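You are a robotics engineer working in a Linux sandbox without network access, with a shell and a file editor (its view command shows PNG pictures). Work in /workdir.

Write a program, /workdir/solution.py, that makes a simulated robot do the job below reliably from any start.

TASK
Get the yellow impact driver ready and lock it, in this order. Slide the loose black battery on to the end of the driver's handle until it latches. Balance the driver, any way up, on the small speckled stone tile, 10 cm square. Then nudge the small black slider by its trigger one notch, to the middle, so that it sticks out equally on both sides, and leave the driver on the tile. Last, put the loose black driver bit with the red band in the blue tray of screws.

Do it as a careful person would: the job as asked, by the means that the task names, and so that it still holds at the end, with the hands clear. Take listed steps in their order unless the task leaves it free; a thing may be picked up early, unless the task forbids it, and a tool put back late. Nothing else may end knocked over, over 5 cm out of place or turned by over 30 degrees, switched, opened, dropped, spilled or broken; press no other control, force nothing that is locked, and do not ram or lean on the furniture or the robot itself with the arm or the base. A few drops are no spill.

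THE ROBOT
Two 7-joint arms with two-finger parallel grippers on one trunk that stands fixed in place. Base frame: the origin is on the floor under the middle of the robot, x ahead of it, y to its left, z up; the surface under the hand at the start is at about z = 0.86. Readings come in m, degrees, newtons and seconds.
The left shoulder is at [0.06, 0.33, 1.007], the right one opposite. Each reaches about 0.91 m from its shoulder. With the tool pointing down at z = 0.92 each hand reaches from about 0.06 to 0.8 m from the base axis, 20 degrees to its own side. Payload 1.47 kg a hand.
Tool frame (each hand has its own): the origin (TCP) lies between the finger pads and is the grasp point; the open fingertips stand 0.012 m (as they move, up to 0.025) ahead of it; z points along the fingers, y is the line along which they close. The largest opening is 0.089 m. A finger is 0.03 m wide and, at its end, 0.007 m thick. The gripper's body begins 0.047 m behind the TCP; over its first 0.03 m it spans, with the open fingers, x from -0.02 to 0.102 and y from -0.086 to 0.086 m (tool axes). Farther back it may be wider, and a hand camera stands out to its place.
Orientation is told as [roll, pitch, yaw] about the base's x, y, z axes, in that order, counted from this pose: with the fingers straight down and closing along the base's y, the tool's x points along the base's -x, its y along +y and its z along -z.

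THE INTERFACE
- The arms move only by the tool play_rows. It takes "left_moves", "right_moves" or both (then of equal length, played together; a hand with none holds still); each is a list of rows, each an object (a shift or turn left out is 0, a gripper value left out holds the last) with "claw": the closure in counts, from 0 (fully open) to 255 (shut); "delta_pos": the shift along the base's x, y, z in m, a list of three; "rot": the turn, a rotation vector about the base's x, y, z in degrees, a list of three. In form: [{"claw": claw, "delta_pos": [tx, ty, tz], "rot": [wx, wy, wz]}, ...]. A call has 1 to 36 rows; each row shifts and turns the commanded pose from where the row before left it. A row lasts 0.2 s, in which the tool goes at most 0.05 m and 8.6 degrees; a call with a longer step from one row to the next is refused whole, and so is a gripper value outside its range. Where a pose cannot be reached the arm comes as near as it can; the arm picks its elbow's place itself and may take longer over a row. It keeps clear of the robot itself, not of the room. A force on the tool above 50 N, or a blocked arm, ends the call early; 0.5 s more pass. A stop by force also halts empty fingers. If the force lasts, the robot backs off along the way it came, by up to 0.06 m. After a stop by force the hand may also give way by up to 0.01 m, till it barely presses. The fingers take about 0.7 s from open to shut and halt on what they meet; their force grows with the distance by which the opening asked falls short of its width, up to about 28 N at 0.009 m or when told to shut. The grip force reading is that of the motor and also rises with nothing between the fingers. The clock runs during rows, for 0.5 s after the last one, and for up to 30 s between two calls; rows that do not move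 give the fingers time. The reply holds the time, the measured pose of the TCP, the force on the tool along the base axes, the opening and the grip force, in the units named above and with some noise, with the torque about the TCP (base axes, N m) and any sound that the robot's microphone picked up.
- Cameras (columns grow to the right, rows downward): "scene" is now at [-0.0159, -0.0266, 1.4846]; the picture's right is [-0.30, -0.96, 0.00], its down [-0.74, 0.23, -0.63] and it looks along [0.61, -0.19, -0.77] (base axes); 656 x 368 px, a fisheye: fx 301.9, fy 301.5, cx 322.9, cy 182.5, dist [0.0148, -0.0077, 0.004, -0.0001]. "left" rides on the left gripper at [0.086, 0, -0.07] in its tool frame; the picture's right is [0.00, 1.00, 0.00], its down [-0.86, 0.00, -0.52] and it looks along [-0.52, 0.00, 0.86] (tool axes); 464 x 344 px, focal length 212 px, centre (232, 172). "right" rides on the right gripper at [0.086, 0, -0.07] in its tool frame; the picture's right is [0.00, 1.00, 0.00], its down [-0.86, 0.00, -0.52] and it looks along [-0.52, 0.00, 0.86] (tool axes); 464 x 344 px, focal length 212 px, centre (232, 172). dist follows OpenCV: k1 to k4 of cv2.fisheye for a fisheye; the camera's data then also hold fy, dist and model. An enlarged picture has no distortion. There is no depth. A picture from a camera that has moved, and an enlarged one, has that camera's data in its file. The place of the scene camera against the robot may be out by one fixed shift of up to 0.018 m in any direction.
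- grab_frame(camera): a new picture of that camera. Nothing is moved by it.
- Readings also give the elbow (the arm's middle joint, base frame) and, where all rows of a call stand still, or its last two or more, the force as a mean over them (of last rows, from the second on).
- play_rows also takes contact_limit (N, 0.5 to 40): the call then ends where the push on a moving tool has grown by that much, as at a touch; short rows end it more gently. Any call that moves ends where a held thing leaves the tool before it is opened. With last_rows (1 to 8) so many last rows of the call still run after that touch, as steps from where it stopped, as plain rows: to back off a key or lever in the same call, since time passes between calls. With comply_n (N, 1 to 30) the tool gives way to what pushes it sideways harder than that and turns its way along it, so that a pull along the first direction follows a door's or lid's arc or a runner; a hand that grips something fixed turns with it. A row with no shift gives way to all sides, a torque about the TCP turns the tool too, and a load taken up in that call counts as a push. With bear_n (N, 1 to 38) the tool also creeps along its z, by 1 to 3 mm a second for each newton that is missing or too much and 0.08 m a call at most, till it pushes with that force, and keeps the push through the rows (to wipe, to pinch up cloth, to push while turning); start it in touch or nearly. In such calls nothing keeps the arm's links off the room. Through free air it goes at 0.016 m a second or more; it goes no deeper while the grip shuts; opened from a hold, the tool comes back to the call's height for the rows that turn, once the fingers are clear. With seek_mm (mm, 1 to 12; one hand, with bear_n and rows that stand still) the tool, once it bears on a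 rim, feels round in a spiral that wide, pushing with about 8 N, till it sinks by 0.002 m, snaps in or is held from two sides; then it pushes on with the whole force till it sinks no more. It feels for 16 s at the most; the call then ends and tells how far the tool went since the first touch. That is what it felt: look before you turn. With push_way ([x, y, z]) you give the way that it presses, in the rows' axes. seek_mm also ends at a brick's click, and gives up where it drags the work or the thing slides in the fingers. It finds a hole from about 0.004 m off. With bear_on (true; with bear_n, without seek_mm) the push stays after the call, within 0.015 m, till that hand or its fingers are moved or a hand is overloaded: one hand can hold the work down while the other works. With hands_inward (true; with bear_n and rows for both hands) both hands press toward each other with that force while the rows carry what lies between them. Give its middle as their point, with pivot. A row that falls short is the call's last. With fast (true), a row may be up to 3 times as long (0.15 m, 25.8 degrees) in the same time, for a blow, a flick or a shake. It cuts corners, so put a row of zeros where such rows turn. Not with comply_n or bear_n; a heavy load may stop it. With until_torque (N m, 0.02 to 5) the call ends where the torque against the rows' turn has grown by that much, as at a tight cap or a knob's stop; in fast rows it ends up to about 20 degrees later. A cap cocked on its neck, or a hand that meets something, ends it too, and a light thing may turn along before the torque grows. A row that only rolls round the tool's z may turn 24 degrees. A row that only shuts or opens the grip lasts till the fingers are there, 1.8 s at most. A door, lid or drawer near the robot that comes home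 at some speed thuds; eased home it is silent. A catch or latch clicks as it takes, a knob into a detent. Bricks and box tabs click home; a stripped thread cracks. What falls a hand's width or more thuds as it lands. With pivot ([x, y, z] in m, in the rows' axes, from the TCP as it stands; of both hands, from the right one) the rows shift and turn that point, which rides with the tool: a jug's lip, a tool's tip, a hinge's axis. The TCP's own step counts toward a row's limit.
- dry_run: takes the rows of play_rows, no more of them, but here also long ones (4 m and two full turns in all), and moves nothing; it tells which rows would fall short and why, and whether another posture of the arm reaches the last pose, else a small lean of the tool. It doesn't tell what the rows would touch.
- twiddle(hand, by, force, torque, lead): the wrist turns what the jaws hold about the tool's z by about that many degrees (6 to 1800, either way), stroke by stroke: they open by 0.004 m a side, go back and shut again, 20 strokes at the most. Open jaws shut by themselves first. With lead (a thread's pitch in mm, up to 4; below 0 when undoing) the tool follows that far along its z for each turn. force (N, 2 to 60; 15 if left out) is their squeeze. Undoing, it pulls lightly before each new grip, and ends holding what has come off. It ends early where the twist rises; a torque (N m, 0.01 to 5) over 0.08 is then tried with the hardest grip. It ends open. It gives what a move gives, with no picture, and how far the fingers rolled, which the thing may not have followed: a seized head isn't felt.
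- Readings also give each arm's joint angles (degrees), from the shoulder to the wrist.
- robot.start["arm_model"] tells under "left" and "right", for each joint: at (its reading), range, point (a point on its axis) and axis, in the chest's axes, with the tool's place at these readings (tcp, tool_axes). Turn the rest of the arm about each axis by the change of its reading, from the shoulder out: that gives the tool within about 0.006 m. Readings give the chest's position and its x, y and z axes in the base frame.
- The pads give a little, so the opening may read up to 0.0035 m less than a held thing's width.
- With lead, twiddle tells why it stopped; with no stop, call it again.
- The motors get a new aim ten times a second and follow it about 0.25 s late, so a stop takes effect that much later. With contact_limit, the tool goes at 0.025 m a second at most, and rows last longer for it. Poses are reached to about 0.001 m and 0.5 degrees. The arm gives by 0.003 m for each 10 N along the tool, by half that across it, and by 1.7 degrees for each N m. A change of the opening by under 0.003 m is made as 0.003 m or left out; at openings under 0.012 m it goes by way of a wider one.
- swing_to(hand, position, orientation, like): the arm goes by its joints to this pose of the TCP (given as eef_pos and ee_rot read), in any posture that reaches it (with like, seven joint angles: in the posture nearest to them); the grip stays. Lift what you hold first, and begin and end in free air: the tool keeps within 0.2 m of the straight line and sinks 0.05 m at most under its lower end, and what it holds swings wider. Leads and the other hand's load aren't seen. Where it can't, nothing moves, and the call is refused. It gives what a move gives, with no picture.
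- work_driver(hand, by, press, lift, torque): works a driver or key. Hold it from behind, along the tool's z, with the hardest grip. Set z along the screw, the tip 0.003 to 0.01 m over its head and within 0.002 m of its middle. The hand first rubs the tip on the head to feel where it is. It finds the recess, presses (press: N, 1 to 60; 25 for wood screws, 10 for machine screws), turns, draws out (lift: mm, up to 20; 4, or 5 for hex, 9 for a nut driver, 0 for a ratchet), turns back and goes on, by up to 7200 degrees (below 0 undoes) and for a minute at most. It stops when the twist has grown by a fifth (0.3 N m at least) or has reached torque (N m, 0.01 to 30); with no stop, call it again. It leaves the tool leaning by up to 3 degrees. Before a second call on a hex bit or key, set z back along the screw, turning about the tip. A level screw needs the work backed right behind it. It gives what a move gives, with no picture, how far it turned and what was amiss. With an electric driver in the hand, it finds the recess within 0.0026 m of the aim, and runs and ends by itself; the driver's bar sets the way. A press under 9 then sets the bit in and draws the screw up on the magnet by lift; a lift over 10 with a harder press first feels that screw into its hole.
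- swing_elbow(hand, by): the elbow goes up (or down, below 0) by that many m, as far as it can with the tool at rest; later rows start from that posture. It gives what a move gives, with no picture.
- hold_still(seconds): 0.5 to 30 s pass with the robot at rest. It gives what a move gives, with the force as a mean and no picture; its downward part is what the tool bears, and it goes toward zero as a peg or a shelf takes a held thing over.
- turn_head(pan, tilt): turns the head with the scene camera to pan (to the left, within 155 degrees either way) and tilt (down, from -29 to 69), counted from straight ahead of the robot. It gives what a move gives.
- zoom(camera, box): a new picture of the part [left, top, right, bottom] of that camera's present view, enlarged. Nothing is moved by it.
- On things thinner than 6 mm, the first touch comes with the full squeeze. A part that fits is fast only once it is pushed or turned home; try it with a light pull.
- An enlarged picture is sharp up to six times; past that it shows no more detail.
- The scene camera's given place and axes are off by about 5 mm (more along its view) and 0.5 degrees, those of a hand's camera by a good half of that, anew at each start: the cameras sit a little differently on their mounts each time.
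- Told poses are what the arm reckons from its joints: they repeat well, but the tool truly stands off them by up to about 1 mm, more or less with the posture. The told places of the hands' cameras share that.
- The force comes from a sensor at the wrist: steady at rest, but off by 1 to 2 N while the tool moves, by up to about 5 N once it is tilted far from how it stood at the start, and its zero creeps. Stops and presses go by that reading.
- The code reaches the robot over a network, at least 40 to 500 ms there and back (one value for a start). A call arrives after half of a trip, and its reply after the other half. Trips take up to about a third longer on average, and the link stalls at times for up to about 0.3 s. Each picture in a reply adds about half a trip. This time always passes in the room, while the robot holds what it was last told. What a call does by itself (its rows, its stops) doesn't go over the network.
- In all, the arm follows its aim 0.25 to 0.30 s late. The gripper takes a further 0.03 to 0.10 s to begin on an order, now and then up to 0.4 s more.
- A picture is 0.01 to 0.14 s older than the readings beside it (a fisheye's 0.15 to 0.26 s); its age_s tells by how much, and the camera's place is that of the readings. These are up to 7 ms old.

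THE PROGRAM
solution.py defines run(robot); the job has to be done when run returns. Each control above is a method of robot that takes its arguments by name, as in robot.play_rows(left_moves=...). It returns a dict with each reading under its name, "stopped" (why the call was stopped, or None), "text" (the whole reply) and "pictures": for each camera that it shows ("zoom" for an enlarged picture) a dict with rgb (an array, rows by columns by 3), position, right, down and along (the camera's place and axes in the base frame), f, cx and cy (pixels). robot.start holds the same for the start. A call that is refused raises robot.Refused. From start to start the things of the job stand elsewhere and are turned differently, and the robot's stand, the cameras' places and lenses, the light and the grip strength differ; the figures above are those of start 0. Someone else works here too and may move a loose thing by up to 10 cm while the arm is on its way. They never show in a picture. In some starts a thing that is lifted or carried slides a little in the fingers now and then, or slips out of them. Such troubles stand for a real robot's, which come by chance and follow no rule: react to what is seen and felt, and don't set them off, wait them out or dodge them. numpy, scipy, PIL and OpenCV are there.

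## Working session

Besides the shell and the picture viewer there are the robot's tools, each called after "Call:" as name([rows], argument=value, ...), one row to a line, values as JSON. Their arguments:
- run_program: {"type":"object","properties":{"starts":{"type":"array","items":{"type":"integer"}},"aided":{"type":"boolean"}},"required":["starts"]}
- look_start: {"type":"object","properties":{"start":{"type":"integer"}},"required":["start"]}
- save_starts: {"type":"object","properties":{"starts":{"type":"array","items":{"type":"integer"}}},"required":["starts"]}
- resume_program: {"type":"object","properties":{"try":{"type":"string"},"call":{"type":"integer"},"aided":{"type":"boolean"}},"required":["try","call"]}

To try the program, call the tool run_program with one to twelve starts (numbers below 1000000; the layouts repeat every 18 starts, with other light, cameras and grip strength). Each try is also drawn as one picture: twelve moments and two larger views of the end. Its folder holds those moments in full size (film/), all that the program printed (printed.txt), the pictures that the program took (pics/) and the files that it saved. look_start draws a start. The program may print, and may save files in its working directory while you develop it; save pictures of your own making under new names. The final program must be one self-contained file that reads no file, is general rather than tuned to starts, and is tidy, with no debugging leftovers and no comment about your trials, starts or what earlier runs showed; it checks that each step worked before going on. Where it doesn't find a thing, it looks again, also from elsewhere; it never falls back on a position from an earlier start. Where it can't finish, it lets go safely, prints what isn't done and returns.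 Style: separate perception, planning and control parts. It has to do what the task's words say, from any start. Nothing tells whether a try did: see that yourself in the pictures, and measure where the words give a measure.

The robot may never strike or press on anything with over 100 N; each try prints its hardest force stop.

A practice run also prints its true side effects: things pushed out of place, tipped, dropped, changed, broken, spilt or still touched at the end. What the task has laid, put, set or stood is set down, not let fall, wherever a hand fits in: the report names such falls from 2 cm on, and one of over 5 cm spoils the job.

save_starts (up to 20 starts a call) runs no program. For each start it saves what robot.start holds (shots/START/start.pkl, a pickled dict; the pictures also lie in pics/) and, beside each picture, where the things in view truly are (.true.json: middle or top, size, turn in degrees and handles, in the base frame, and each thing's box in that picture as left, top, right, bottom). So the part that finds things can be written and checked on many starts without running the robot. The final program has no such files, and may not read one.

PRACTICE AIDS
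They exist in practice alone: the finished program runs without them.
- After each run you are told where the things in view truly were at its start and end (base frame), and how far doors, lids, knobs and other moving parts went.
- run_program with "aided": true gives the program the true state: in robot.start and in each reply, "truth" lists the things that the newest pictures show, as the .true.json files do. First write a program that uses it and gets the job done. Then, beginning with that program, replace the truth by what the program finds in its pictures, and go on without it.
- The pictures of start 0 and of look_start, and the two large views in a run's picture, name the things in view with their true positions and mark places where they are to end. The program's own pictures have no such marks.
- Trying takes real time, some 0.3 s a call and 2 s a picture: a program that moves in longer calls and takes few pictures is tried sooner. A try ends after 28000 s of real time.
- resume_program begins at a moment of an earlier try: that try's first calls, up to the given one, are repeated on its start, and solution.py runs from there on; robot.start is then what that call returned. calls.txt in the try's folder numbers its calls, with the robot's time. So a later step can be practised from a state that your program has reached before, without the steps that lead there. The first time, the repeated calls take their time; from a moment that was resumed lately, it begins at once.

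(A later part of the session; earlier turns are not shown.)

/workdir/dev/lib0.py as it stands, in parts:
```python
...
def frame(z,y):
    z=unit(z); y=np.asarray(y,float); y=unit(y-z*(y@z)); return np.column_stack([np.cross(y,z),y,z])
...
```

View /workdir/dev/t.png

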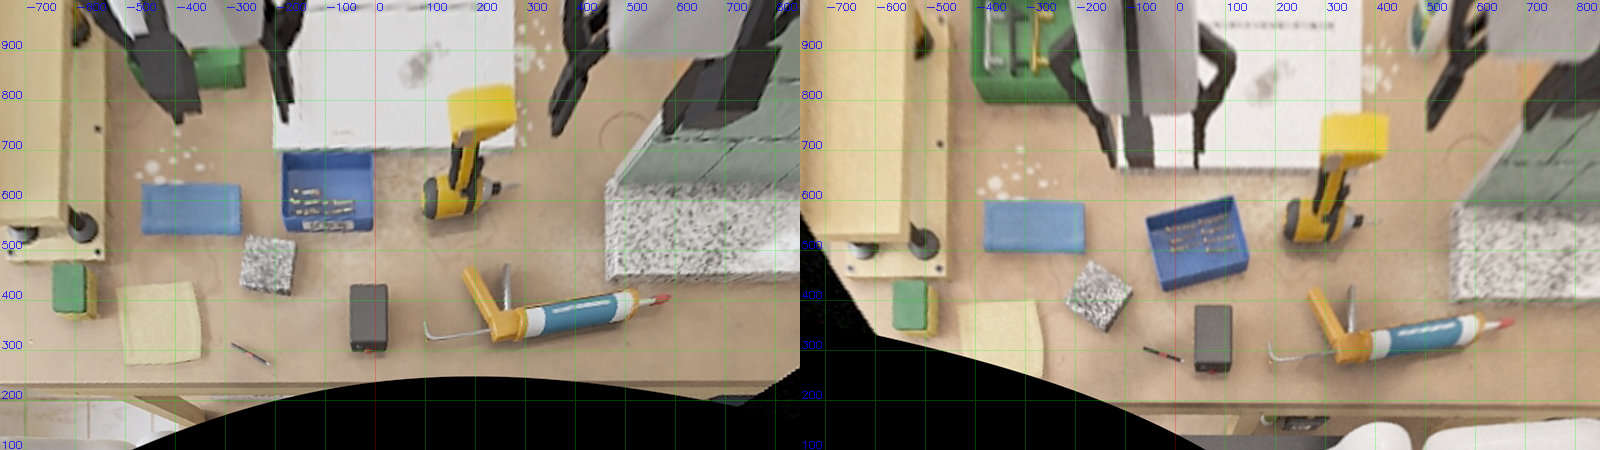

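```bash
mkdir -p /workdir/src; cd /workdir/src
cat > a_geometry.py <<'EOF'
"""Fit the impact driver's battery, stand the driver on the tile, lock it, and put the loose bit away.

The file has five parts: geometry and shapes, perception, planning, control, and the job itself.
Lengths are in metres, angles in degrees and forces in newtons.
"""
from collections import namedtuple
from itertools import product

import cv2
import numpy as np
from scipy.spatial.transform import Rotation

# ======================================================================================================================
# Geometry and shapes
# ======================================================================================================================

TABLE_Z = 0.86
UP = np.array([0.0, 0.0, 1.0])
TOOL_AT_ZERO = np.diag([-1.0, 1.0, -1.0])


class Setback(Exception):
    """A step did not turn out as it should."""


def wrap(angle):
    return (angle + 180.0) % 360.0 - 180.0


def bearing(vector):
    return float(np.degrees(np.arctan2(vector[1], vector[0])))


def turn(axis, angle):
    """The matrix that turns by an angle about the x, y or z axis."""
    c, s = np.cos(np.radians(angle)), np.sin(np.radians(angle))
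    return np.array({"x": [[1, 0, 0], [0, c, -s], [0, s, c]],
                     "y": [[c, 0, s], [0, 1, 0], [-s, 0, c]],
                     "z": [[c, -s, 0], [s, c, 0], [0, 0, 1]]}[axis], float)


def rotation_vector(matrix):
    return Rotation.from_matrix(matrix).as_rotvec(degrees=True)


class Pose:
    """A place and three axes. Called with points in its own frame, it gives them in the outer frame."""

    def __init__(self, p=(0, 0, 0), R=np.eye(3)):
        self.p = np.array(p, float)
        self.R = np.array(R, float)

    def __call__(self, points):
        return self.p + np.asarray(points, float) @ self.R.T

    def __mul__(self, other):
        return Pose(self(other.p), self.R @ other.R)

    def inverse(self):
        return Pose(-self.p @ self.R, self.R.T)

    def moved(self, shift):
        return Pose(self.p + shift, self.R)

    def raised(self, height):
        return self.moved(height * UP)

    def at_height(self, z):
        return self.raised(z - self.p[2])

    def backed(self, distance):
        """Drawn back along its own z."""
        return self.moved(-distance * self.R[:, 2])

    @property
    def yaw(self):
        return bearing(self.R[:, 0])


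def upright(x, y, z, yaw):
    return Pose((x, y, z), turn("z", yaw))


def tool_pose(point, heading, lean):
    """A hand that points down with its camera toward the heading, then leans its wrist that way."""
    return Pose(point, turn("z", heading) @ turn("y", lean) @ turn("x", 180))


def apart(a, b):
    return float(np.linalg.norm(a.p[:2] - b.p[:2]))


# A thing is a list of convex parts, each of one colour. Its frame lies at its underside, with x toward its front.
Part = namedtuple("Part", "colour corners")
Shape = namedtuple("Shape", "name parts")


def oblong(back, front, half_width, z, y=0.0):
    return [(x, y + side * half_width, z) for x in (back, front) for side in (-1, 1)]


def disc(x, radius, z, y=0.0):
    angles = np.linspace(0, 2 * np.pi, 16, endpoint=False)
    return [(x, y + radius * np.cos(a), z + radius * np.sin(a)) for a in angles]


def part(colour, *sections):
    return Part(colour, np.array([corner for section in sections for corner in section], float))


def block(colour, back, front, half_width, bottom, top, y=0.0):
    return part(colour, oblong(back, front, half_width, bottom, y), oblong(back, front, half_width, top, y))


def placed(parts, pose):
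    return [Part(colour, pose(corners)) for colour, corners in parts]


# The driver stands on its head. Its frame lies under the middle of the seated battery, with x toward the nose.
HEAD_AXIS_Z = 0.031
FOOT_TOP_Z = 0.176
SLIDER_MIDDLE = np.array([0.0005, 0.0, 0.058])
SLIDER_HALF_LENGTH = 0.024
BATTERY_SEAT = Pose((0, 0, FOOT_TOP_Z))
BATTERY_WIDTH, BATTERY_WEIGHT, DRIVER_WEIGHT = 0.074, 4.0, 10.0
FOOT_WIDTH, HANDLE_DEPTH, BIT_THICKNESS = 0.058, 0.051, 0.0065
TILE_HEIGHT = 0.02
TRAY_FLOOR_Z = 0.004


def head_piece(colour, *rings):
    return part(colour, *(disc(x, radius, HEAD_AXIS_Z) for x, radius in rings))


DRIVER = Shape("driver", [
    head_piece("black", (-0.066, 0.020), (-0.062, 0.027), (-0.049, 0.0305)),
    head_piece("yellow", (-0.049, 0.0305), (0.011, 0.0305)),
    head_piece("black", (0.011, 0.0305), (0.027, 0.0305)),
    head_piece("yellow", (0.027, 0.0305), (0.042, 0.026)),
    head_piece("steel", (0.042, 0.025), (0.064, 0.012)),
    head_piece("black", (0.064, 0.0095), (0.083, 0.0095)),
    head_piece("steel", (0.083, 0.003), (0.124, 0.002)),
    part("black", oblong(-0.025, 0.014, 0.008, 0.058), oblong(-0.017, 0.006, 0.016, 0.058),
         oblong(-0.036, 0.004, 0.008, 0.148), oblong(-0.026, -0.004, 0.016, 0.148), oblong(-0.03, 0.014, 0.008, 0.1)),
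    *(part("yellow", oblong(-0.015, 0.004, 0.0005, 0.058, y), oblong(-0.024, -0.004, 0.0005, 0.148, y))
      for y in (-0.017, 0.017)),
    block("black", 0.013, 0.029, 0.008, 0.066, 0.093),
    block("black", -0.007, 0.008, SLIDER_HALF_LENGTH, 0.054, 0.062),
    part("yellow", oblong(-0.043, 0.015, 0.022, 0.147), oblong(-0.049, 0.040, 0.028, 0.159),
         oblong(-0.053, 0.050, 0.029, 0.171), oblong(-0.035, 0.033, 0.029, FOOT_TOP_Z)),
    block("steel", -0.043, -0.021, 0.0005, 0.149, 0.171, y=-0.031),
])
BATTERY = Shape("battery", [
    block("black", -0.052, 0.053, 0.033, 0.0, 0.016),
    part("black", oblong(-0.057, 0.057, 0.037, 0.017), oblong(-0.057, 0.057, 0.037, 0.042),
         oblong(-0.054, 0.054, 0.034, 0.046)),
    block("yellow", -0.058, -0.057, 0.034, 0.022, 0.029),
    *(block("yellow", -0.054, 0.008, 0.0005, 0.022, 0.029, y) for y in (-0.0372, 0.0372)),
    part("red", disc(0.056, 0.008, 0.013), disc(0.061, 0.008, 0.013)),
])
FITTED = Shape("driver", DRIVER.parts + placed(BATTERY.parts, BATTERY_SEAT))
TILE = Shape("tile", [block("stone", -0.05, 0.05, 0.05, 0.0, TILE_HEIGHT)])
BIT = Shape("bit", [block("black", -0.04, -0.007, 0.003, 0.0, BIT_THICKNESS),
                    block("red", -0.007, 0.007, 0.0035, 0.0, BIT_THICKNESS),
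                    block("black", 0.007, 0.04, 0.003, 0.0, BIT_THICKNESS)])
TRAY = Shape("tray", [block("blue", -0.09, 0.09, 0.065, 0.0, TRAY_FLOOR_Z),
                      *(block("blue", x - 0.002, x + 0.002, 0.065, 0.0, 0.035) for x in (-0.088, 0.088)),
                      *(block("blue", -0.09, 0.09, 0.002, 0.0, 0.035, y) for y in (-0.063, 0.063))])

FULL_OPENING = 0.089
FINGER_HALF_WIDTH = 0.015


def finger_reach(opening):
    """How far the fingertips stand ahead of the TCP."""
    return 0.025 - 0.013 * (opening / FULL_OPENING) ** 3


EOF
cat > d_planning.py <<'EOF'
# ======================================================================================================================
# Planning
# ======================================================================================================================

# Hand poses in the frames of the things.
BATTERY_GRIP = tool_pose((0, 0, 0.030), 0, 20)
TOP_GRIP = BATTERY_SEAT * BATTERY_GRIP
WATCH_GRIP = TOP_GRIP.moved((0.022, 0, 0))
HANDLE_GRIP = tool_pose((-0.0115, 0, 0.116), 90, 70)
HANDLE_APPROACH = HANDLE_GRIP.backed(0.09).raised(0.02)
FOOT_VIEW = TOP_GRIP.moved((-0.025, 0, 0.02))
SLIDE_RUN_UP = 0.04
HOVER = 0.075
CARRY_LIFT = 0.042
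BIT_OPENING = 0.03
HOME = {"left": tool_pose((0.33, 0.21, 1.22), 190, 0), "right": tool_pose((0.33, -0.25, 1.22), 170, 0)}


class Arm:
    """The kinematics of one arm."""

    def __init__(self, start, side):
        model = start["arm_model"][side]
        chest = Pose(start["chest position"], np.array(start["chest axes"]).T)
        self.readings = np.array(model["at"], float)
        self.limits = np.array(model["range"], float) + (4, -4)
        self.points = chest(model["point"])
        self.axes = np.array(model["axis"], float) @ chest.R.T
        self.axes /= np.linalg.norm(self.axes, axis=1, keepdims=True)
        self.tool = chest * Pose(model["tcp"], np.array(model["tool_axes"]).T)

    def forward(self, joints):
        """The tool's pose, and a point and the direction of each joint's axis."""
        turns = Rotation.from_rotvec(self.axes * (joints - self.readings)[:, None], degrees=True).as_matrix()
        link, points, axes = Pose(), [], []
        for point, axis, R in zip(self.points, self.axes, turns):
            points.append(link(point))
            axes.append(link.R @ axis)
            link = link * Pose(point - R @ point, R)
        return link * self.tool, np.array(points), np.array(axes)

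    def solve(self, goal, joints, any_roll=False):
        """Joint angles near the given ones that reach the goal, or None. With any_roll the last may go round."""
        joints = np.array(joints, float)
        for _ in range(40):
            tool, points, axes = self.forward(joints)
            error = np.r_[goal.p - tool.p, 0.3 * np.radians(rotation_vector(goal.R @ tool.R.T))]
            if np.linalg.norm(error) < 0.001:
                in_range = self.limits[6, 0] <= joints[6] <= self.limits[6, 1]
                span = np.linalg.norm(points[4] - points[0])
                return joints if in_range and span < 0.643 else None
            jacobian = np.vstack([np.cross(axes, tool.p - points).T, 0.3 * axes.T])
            step = np.degrees(jacobian.T @ np.linalg.solve(jacobian @ jacobian.T + 2e-4 * np.eye(6), error))
            joints += step * min(1.0, 25 / np.abs(step).max())
            joints[:6] = np.clip(joints[:6], *self.limits[:6].T)
            if any_roll:
                joints[6] = wrap(joints[6])
        return None

    def follow(self, poses, joints):
        """The joint angles along a row of poses, or None where one is out of reach."""
        postures = []
        for pose in poses:
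            joints = self.solve(pose, joints)
            if joints is None:
                return None
            postures.append(joints)
        return postures

    def posture(self, goal):
        """Joint angles with the elbow up that reach the goal, or None."""
        seed = self.readings.copy()
        seed[0] += wrap(bearing(goal.p - self.points[0]) - bearing(self.tool.p - self.points[0])) * self.axes[0, 2]
        spin = rotation_vector(self.forward(seed)[0].R.T @ goal.R)[2]
        seed[6] = wrap(seed[6] + spin * np.sign(self.axes[6] @ self.tool.R[:, 2]))
        return self.solve(goal, seed, any_roll=True)

    def balls(self, joints):
        """Balls (x, y, z, radius) that cover the forearm and the wrist."""
        tool, points, _ = self.forward(joints)
        line = np.vstack([np.linspace(points[3], points[4], 7), np.linspace(points[4], tool((0, 0, -0.247)), 3)])
        return np.column_stack([line, [0.065] * 6 + [0.05] * 4])


def hand_balls(opening, load=()):
    """Balls (x, y, z, radius) in the tool's frame that cover the hand and the parts that it carries."""
    tip, half = finger_reach(opening), opening / 2
    balls = [(x, side * (half + 0.005), tip - back, 0.006)
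             for side in (-1, 1) for x in (-0.01, 0, 0.01) for back in (0.006, 0.016, 0.027, 0.04)]
    balls += [(0, side * y, tip - back, 0.013)
              for side in (-1, 1) for y, back in ((half + 0.014, 0.05), (0.55 * half + 0.049, 0.075))]
    balls += [(0, side * y, z, radius) for side in (-1, 0, 1)
              for y, z, radius in ((0.03, -0.07, 0.028), (0.024, -0.1, 0.033), (0.018, -0.135, 0.038))]
    balls += [(0, 0, z, 0.045) for z in (-0.17, -0.21, -0.25)]
    balls += [(0.092, 0, -0.08, 0.02), (0.062, 0, -0.107, 0.012), (-0.04, 0, -0.1, 0.025)]
    balls += [(*corner, 0) for piece in load for corner in piece.corners]
    return np.array(balls)


def carried(balls, pose):
    return np.column_stack([pose(balls[:, :3]), balls[:, 3]])


class Room:
    """The things that a hand has to keep clear of, each part taken as a box."""

    def __init__(self, things):
        self.things = [(pose.inverse(), np.array([piece.corners.min(0) for piece in shape.parts]),
                        np.array([piece.corners.max(0) for piece in shape.parts])) for shape, pose in things]

    def clearance(self, balls):
        least = 1.0
        for into_thing, low, high in self.things:
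            points = into_thing(balls[:, :3])[:, None]
            outside = np.maximum(np.maximum(low - points, points - high), 0)
            least = min(least, (np.linalg.norm(outside, axis=2) - balls[:, 3:]).min())
        return least

    def leeway(self, arm, balls, poses):
        """The least clearance of hand and arm at these poses; below zero where one is out of reach."""
        least = min(self.clearance(carried(balls, pose)) for pose in poses)
        first = arm.posture(poses[0]) if least > 0 else None
        postures = None if first is None else arm.follow(poses, first)
        if postures is None:
            return -1.0
        return min(least, *(self.clearance(arm.balls(joints)) for joints in postures))


class Path:
    """Straight legs through points, along which the hand swivels about the vertical and changes its lean."""

    def __init__(self, start, goal, vias=(), long_way=False):
        self.start = start
        self.swivel = wrap(bearing(goal.R[:, 1]) - bearing(start.R[:, 1]))
        if long_way:
            self.swivel -= np.copysign(360.0, self.swivel)
        self.tilt = rotation_vector(turn("z", -self.swivel) @ goal.R @ start.R.T)
        self.points = np.array([start.p, *vias, goal.p])
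        legs = np.diff(self.points, axis=0)
        self.lengths = np.linalg.norm(legs, axis=1)
        # The hand turns on the legs that go across, and keeps its bearing on those that go up or down.
        across = np.linalg.norm(legs[:, :2], axis=1) + 1e-6
        self.shares = np.r_[0, np.cumsum(across) / across.sum()]

    def poses(self, step, twist, ease=False):
        """Poses along the path, at most so far apart; with ease each leg starts and ends slowly."""
        poses, angle = [], np.hypot(self.swivel, np.linalg.norm(self.tilt))
        for leg, length in enumerate(self.lengths):
            first, last = self.shares[leg:leg + 2]
            count = int(np.ceil((1.5 if ease else 1) * max(length / step, angle * (last - first) / twist, 0.01)))
            for s in np.arange(1, count + 1) / count:
                s = s * s * (3 - 2 * s) if ease else s
                share = first + s * (last - first)
                tilt = Rotation.from_rotvec(share * self.tilt, degrees=True).as_matrix()
                poses.append(Pose(self.points[leg] + s * (self.points[leg + 1] - self.points[leg]),
                                  turn("z", share * self.swivel) @ tilt @ self.start.R))
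        return poses


def detours(start, goal):
    """Lists of points to go by, the shortest and lowest first."""
    options = [(0.0, [])]
    lowest = max(start[2], goal[2])
    ring = [None] + [np.array(xy) for xy in product(np.arange(0.2, 0.63, 0.07), np.arange(-0.35, 0.43, 0.07))]
    for z in [lowest] + [z for z in (0.98, 1.06, 1.15, 1.22) if z > lowest + 0.01]:
        for xy in ring:
            points = [np.r_[start[:2], z]] + ([] if xy is None else [np.r_[xy, z]]) + [np.r_[goal[:2], z]]
            length = np.linalg.norm(np.diff([start, *points, goal], axis=0), axis=1).sum()
            vias = [point for point in points if min(np.linalg.norm(point - end) for end in (start, goal)) > 0.002]
            options.append((length + 0.03 * (xy is not None) + 0.5 * (z - lowest), vias))
    return [vias for _, vias in sorted(options, key=lambda option: option[0])]


def routes(arm, joints, start, goal, balls, room, margin=0.03):
    """Paths to the goal that stay in reach and clear of the room, the best first."""
    margin = min(margin, *(room.clearance(carried(balls, pose)) - 0.003 for pose in (start, goal)))
    margin = max(margin, 0.002)
    roll = arm.posture(goal)
    plain = Path(start, goal)
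    ways = [False, True]
    if roll is not None:
        swung = wrap(bearing(goal.p - arm.points[0]) - bearing(start.p - arm.points[0]))
        ways = [abs(joints[6] - (plain.swivel - swung) - roll[6]) > 180]
    tried = 0
    for vias, long_way in product(detours(start.p, goal.p), ways):
        path = Path(start, goal, vias, long_way)
        poses = path.poses(0.02, 10)
        if room.clearance(np.vstack([carried(balls, pose) for pose in poses])) < margin:
            continue
        postures = arm.follow(poses, joints)
        if postures is not None and room.clearance(np.vstack([arm.balls(q) for q in postures])) > min(margin, 0.01):
            yield path
        tried += 1
        if tried > 40:
            return


def fitting_leeway(arms, driver, battery, others):
    """The least clearance that the hands have for fitting the battery to a driver that stands here."""
    if abs(wrap(driver.yaw - 180)) > 30 or not (0.34 < driver.p[0] < 0.5 and -0.18 < driver.p[1] < 0.02):
        return -1.0
    hand, grip = hand_balls(FULL_OPENING), battery * BATTERY_GRIP
    holding = carried(hand_balls(HANDLE_DEPTH), driver * HANDLE_GRIP)
    taking = carried(hand, grip)
    between = np.linalg.norm(holding[:, None, :3] - taking[:, :3], axis=2) - holding[:, 3:] - taking[:, 3]
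    return min(between.min() - 0.01,
               Room([(BATTERY, battery), *others]).leeway(arms["right"], hand,
                                                          [driver * HANDLE_APPROACH, driver * HANDLE_GRIP]),
               Room([(DRIVER, driver)]).leeway(arms["left"], hand, [grip.raised(h) for h in (HOVER, 0.04, 0.02, 0)]),
               Room([]).leeway(arms["left"], hand, [driver * FOOT_VIEW, driver * TOP_GRIP.moved((-0.015, 0, 0))]))


def fitting_site(arms, battery, others, is_bare):
    """A free place on the table where the driver can stand for fitting, or None."""
    corners = np.vstack([piece.corners for piece in DRIVER.parts])
    body = np.column_stack([corners, np.zeros(len(corners))])
    ground = np.array([(x, y, 0) for x in np.arange(-0.07, 0.125, 0.01) for y in np.arange(-0.035, 0.04, 0.01)]
                      + [(x, y, 0) for x in np.arange(-0.03, 0.02, 0.01) for y in np.arange(0.04, 0.13, 0.01)])
    room, rated = Room([(BATTERY, battery), *others]), []
    for x, y, yaw in product(np.arange(0.37, 0.48, 0.02), np.arange(-0.16, 0.01, 0.02), (180, 165, 195)):
        site = upright(x, y, TABLE_Z, yaw)
        rating = (min(room.clearance(carried(body, site)), 0.03) + 0.2 * is_bare(site(ground)).mean()
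                  - 0.05 * np.hypot(x - 0.43, y + 0.09) - 0.0002 * abs(yaw - 180))
        rated.append((rating, site))
    best = None
    for rating, site in sorted(rated, key=lambda item: -item[0])[:40]:
        leeway = min(fitting_leeway(arms, site, battery, others), room.clearance(carried(body, site)))
        if leeway > 0.006 and (best is None or rating + min(leeway, 0.02) > best[0]):
            best = (rating + min(leeway, 0.02), site)
    return best and best[1]


def foot_grip(arms, driver, site, room):
    """A hand and its grip on the driver's foot, in the driver's frame, to carry it to the site."""
    hand = hand_balls(FULL_OPENING)
    for lean, side, heading in product((0, -15, 15, -30, 30), ("right", "left"), (180, 0)):
        grip = tool_pose((-0.002, 0, 0.172), heading, lean)
        ends = [[(place * grip).raised(height) for height in (HOVER, 0)] for place in (driver, site)]
        if all(room.leeway(arms[side], hand, poses) > 0.01 for poses in ends):
            rolls = [arms[side].posture(poses[0])[6] for poses in ends]
            if abs(rolls[0] - rolls[1]) < 200:
                return side, grip
    raise Setback("no hand can move the driver")


def slider_touch(side, stand_off):
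    """The shut fingers' pose, in the driver's frame, with their upper edge that far from the slider's middle."""
    pose = tool_pose(SLIDER_MIDDLE + (0, side * stand_off, 0.002), 90 * side, 50)
    return pose * Pose((FINGER_HALF_WIDTH, 0, -finger_reach(0)))


def bit_grips():
    """Grips on the bit, in its frame, with the fingertips' lowest corner on the table under its middle."""
    for lean, heading in product((0, 15, -15, 30, -30), (0, 180)):
        corner = Pose((-np.sign(lean) * 0.008, 0, -finger_reach(0)))
        grip = tool_pose((0, 0, 0), heading, lean) * corner
        yield grip.raised(0.007 * abs(np.sin(np.radians(lean)))), abs(lean)


def bit_places(tray, is_free):
    """Places for the bit on the tray's floor with their ratings, those that are clear of the screws first."""
    ground = np.array([(x, y, 0) for x in np.arange(-0.042, 0.043, 0.006) for y in np.arange(-0.016, 0.017, 0.004)])
    places = []
    for x, y in product(np.arange(-0.03, 0.031, 0.015), np.arange(-0.036, 0.037, 0.006)):
        place = tray * Pose((x, y, TRAY_FLOOR_Z))
        places.append((is_free(place(ground)).mean() - 0.5 * abs(x) - 1.0 * abs(y), place))
    return sorted(places, key=lambda item: -item[0])


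def bit_place(arm, grip, places, room):
    """The first of the places that this grip can serve, with its rating; None if there is none."""
    hand = hand_balls(0.016)
    for rating, place in places[:25]:
        for pose in (place, place * upright(0, 0, 0, 180)):
            if room.leeway(arm, hand, [(pose * grip).raised(height) for height in (0.06, 0.03, 0.012)]) > 0.006:
                return rating, pose
    return None


def bit_plan(arms, bit, places, room):
    """The best way to move the bit, as (rating, hand, grip, place), or None."""
    hand, best = hand_balls(BIT_OPENING), None
    for (grip, lean), side in product(bit_grips(), ("left", "right")):
        bonus = -0.0003 * lean - 0.002 * (side == "right")
        if best is not None and best[0] >= 0.03 + bonus + 0.02 * places[0][0]:
            continue
        leeway = room.leeway(arms[side], hand, [(bit * grip).raised(height) for height in (HOVER, 0.04, 0)])
        found = bit_place(arms[side], grip, places, room) if leeway > 0.003 else None
        if found is not None:
            rating = min(leeway, 0.03) + bonus + 0.02 * found[0]
            if best is None or rating > best[0]:
                best = (rating, side, grip, found[1])
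    return best


def stand_on_tile(arms, tile, tray, bit):
    """The driver's pose on the tile that turns its slider to the right hand and leaves most room for the bit."""
    places = bit_places(tray, lambda points: np.ones(len(points)))
    around, best = Room([(TRAY, tray)]), None
    for yaw in (-30, -15, -45, 0, -60):
        driver = upright(*tile.p[:2], TABLE_Z + TILE_HEIGHT, yaw)
        driver = driver.moved(driver.R @ (0.003, 0, 0))
        pushing = [driver * slider_touch(-1, 0.07).raised(0.03), driver * slider_touch(-1, 0.02)]
        holding = [(driver * WATCH_GRIP).raised(0.05), driver * WATCH_GRIP, driver * TOP_GRIP]
        leeway = min(around.leeway(arms["right"], hand_balls(0), pushing),
                     around.leeway(arms["left"], hand_balls(FULL_OPENING), holding))
        if leeway < 0:
            continue
        plan = bit and bit_plan(arms, bit, places, Room([(FITTED, driver), (TILE, tile), (TRAY, tray)]))
        rating = min(leeway, 0.02) + (plan[0] if plan else 0) - 0.0001 * abs(yaw + 30)
        if best is None or rating > best[0]:
            best = (rating, driver)
    if best is None:
        raise Setback("the tile is out of reach")
    return best[1]


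EOF
cat > e_control.py <<'EOF'
# ======================================================================================================================
# Control
# ======================================================================================================================

MOST_ROWS = 36


def claw_for(opening):
    return int(np.clip(round(255 * (1 - opening / FULL_OPENING)), 0, 255))


class Hand:
    """Moves one arm and keeps its latest readings."""

    def __init__(self, robot, side, readings):
        self.robot, self.side, self.readings = robot, side, readings
        self.arm = Arm(robot.start, side)
        self.load = []
        self.empty_force = np.zeros(3)

    def read(self, name):
        return np.array(self.readings[f"{self.side}_{name}"], float)

    @property
    def pose(self):
        turned = Rotation.from_euler("xyz", self.read("ee_rot"), degrees=True).as_matrix()
        return Pose(self.read("eef_pos"), turned @ TOOL_AT_ZERO)

    @property
    def opening(self):
        return float(self.read("width"))

    def force(self):
        """The force on the tool at rest, beyond what it read when it was last tared."""
        self.readings.update(self.robot.hold_still(seconds=0.5))
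        return self.read("mean force") - self.empty_force

    def tare(self):
        self.empty_force = self.empty_force + self.force()

    def play(self, rows, touch=None):
        """Plays rows. With touch they end at that force, and the reply tells whether they did."""
        options = {} if touch is None else {"contact_limit": touch}
        for first in range(0, len(rows), MOST_ROWS):
            reply = self.robot.play_rows(**{f"{self.side}_moves": rows[first:first + MOST_ROWS]}, **options)
            self.readings.update(reply)
            if reply["stopped"]:
                if touch is None or "as much as was asked" not in reply["stopped"]:
                    raise Setback(f"the {self.side} hand was {reply['stopped']}")
                break
        return reply

    def rows_through(self, poses):
        return [{"delta_pos": (b.p - a.p).tolist(), "rot": rotation_vector(b.R @ a.R.T).tolist()}
                for a, b in zip([self.pose] + poses, poses)]

    def follow(self, path, goal, touch=None):
        gentle = bool(self.load)
        poses = path.poses(0.03, 8, ease=True) if gentle else path.poses(0.04, 8)
        if self.play(self.rows_through(poses), touch)["stopped"]:
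            raise Setback(f"the {self.side} hand met something on its way")
        if np.linalg.norm(self.pose.p - goal.p) > 0.006:
            raise Setback(f"the {self.side} hand fell short")

    def move(self, goal, touch=None):
        """Goes straight to the goal."""
        self.follow(Path(self.pose, goal), goal, touch)

    def travel(self, goal, room):
        """Goes to the goal by a way that is in reach and clear of the room."""
        balls = hand_balls(self.opening, self.load)
        for path in routes(self.arm, self.read("joint angles"), self.pose, goal, balls, room):
            rows = self.rows_through(path.poses(0.08, 25))
            if len(rows) <= MOST_ROWS:
                if "would fall short" not in self.robot.dry_run(**{f"{self.side}_moves": rows})["text"]:
                    return self.follow(path, goal)
        raise Setback(f"the {self.side} hand has no free way")

    def shift(self, vector, step=0.01, touch=None):
        """Shifts the commanded pose, so that a press across the way is kept."""
        count = int(np.ceil(np.linalg.norm(vector) / step - 1e-6)) or 1
        return self.play([{"delta_pos": (np.asarray(vector) / count).tolist()}] * count, touch)

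    def lower_to_touch(self, depth, force=3.0):
        """Goes down slowly, by depth at most; tells whether it touched."""
        return bool(self.shift(-depth * UP, step=0.0015, touch=force)["stopped"])

    def set_opening(self, opening):
        self.play([{"claw": claw_for(opening)}])

    def grip(self, width, slack=0.005):
        """Shuts the fingers and checks that they hold something of that width."""
        self.set_opening(0)
        if abs(self.opening - width) > slack:
            raise Setback(f"the {self.side} hand did not get its grip")

    def unload(self):
        """Lets what lies under the held thing take its weight, without pressing on it."""
        for _ in range(10):
            push = self.force()[2]
            if abs(push) < 1.5:
                return
            self.shift(np.clip(0.0003 * push, -0.0012, 0.0012) * UP)

    def release(self, opening=FULL_OPENING):
        """Opens a little first, so that the thing settles between the fingers."""
        self.load = []
        self.set_opening(min(opening, self.opening + 0.007))
        if opening > self.opening + 0.004:
            self.set_opening(opening)


EOF
python - <<'EOF'
import re
print(open('/workdir/runs/009_start0/printed.txt').read().split('stopped in row')[1][:400])
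EOF
```

```text
 4 (left hand): the force on the tool changed by as much as was asked; the commanded pose now lies on the row's line, as far along as the tool got ["
```

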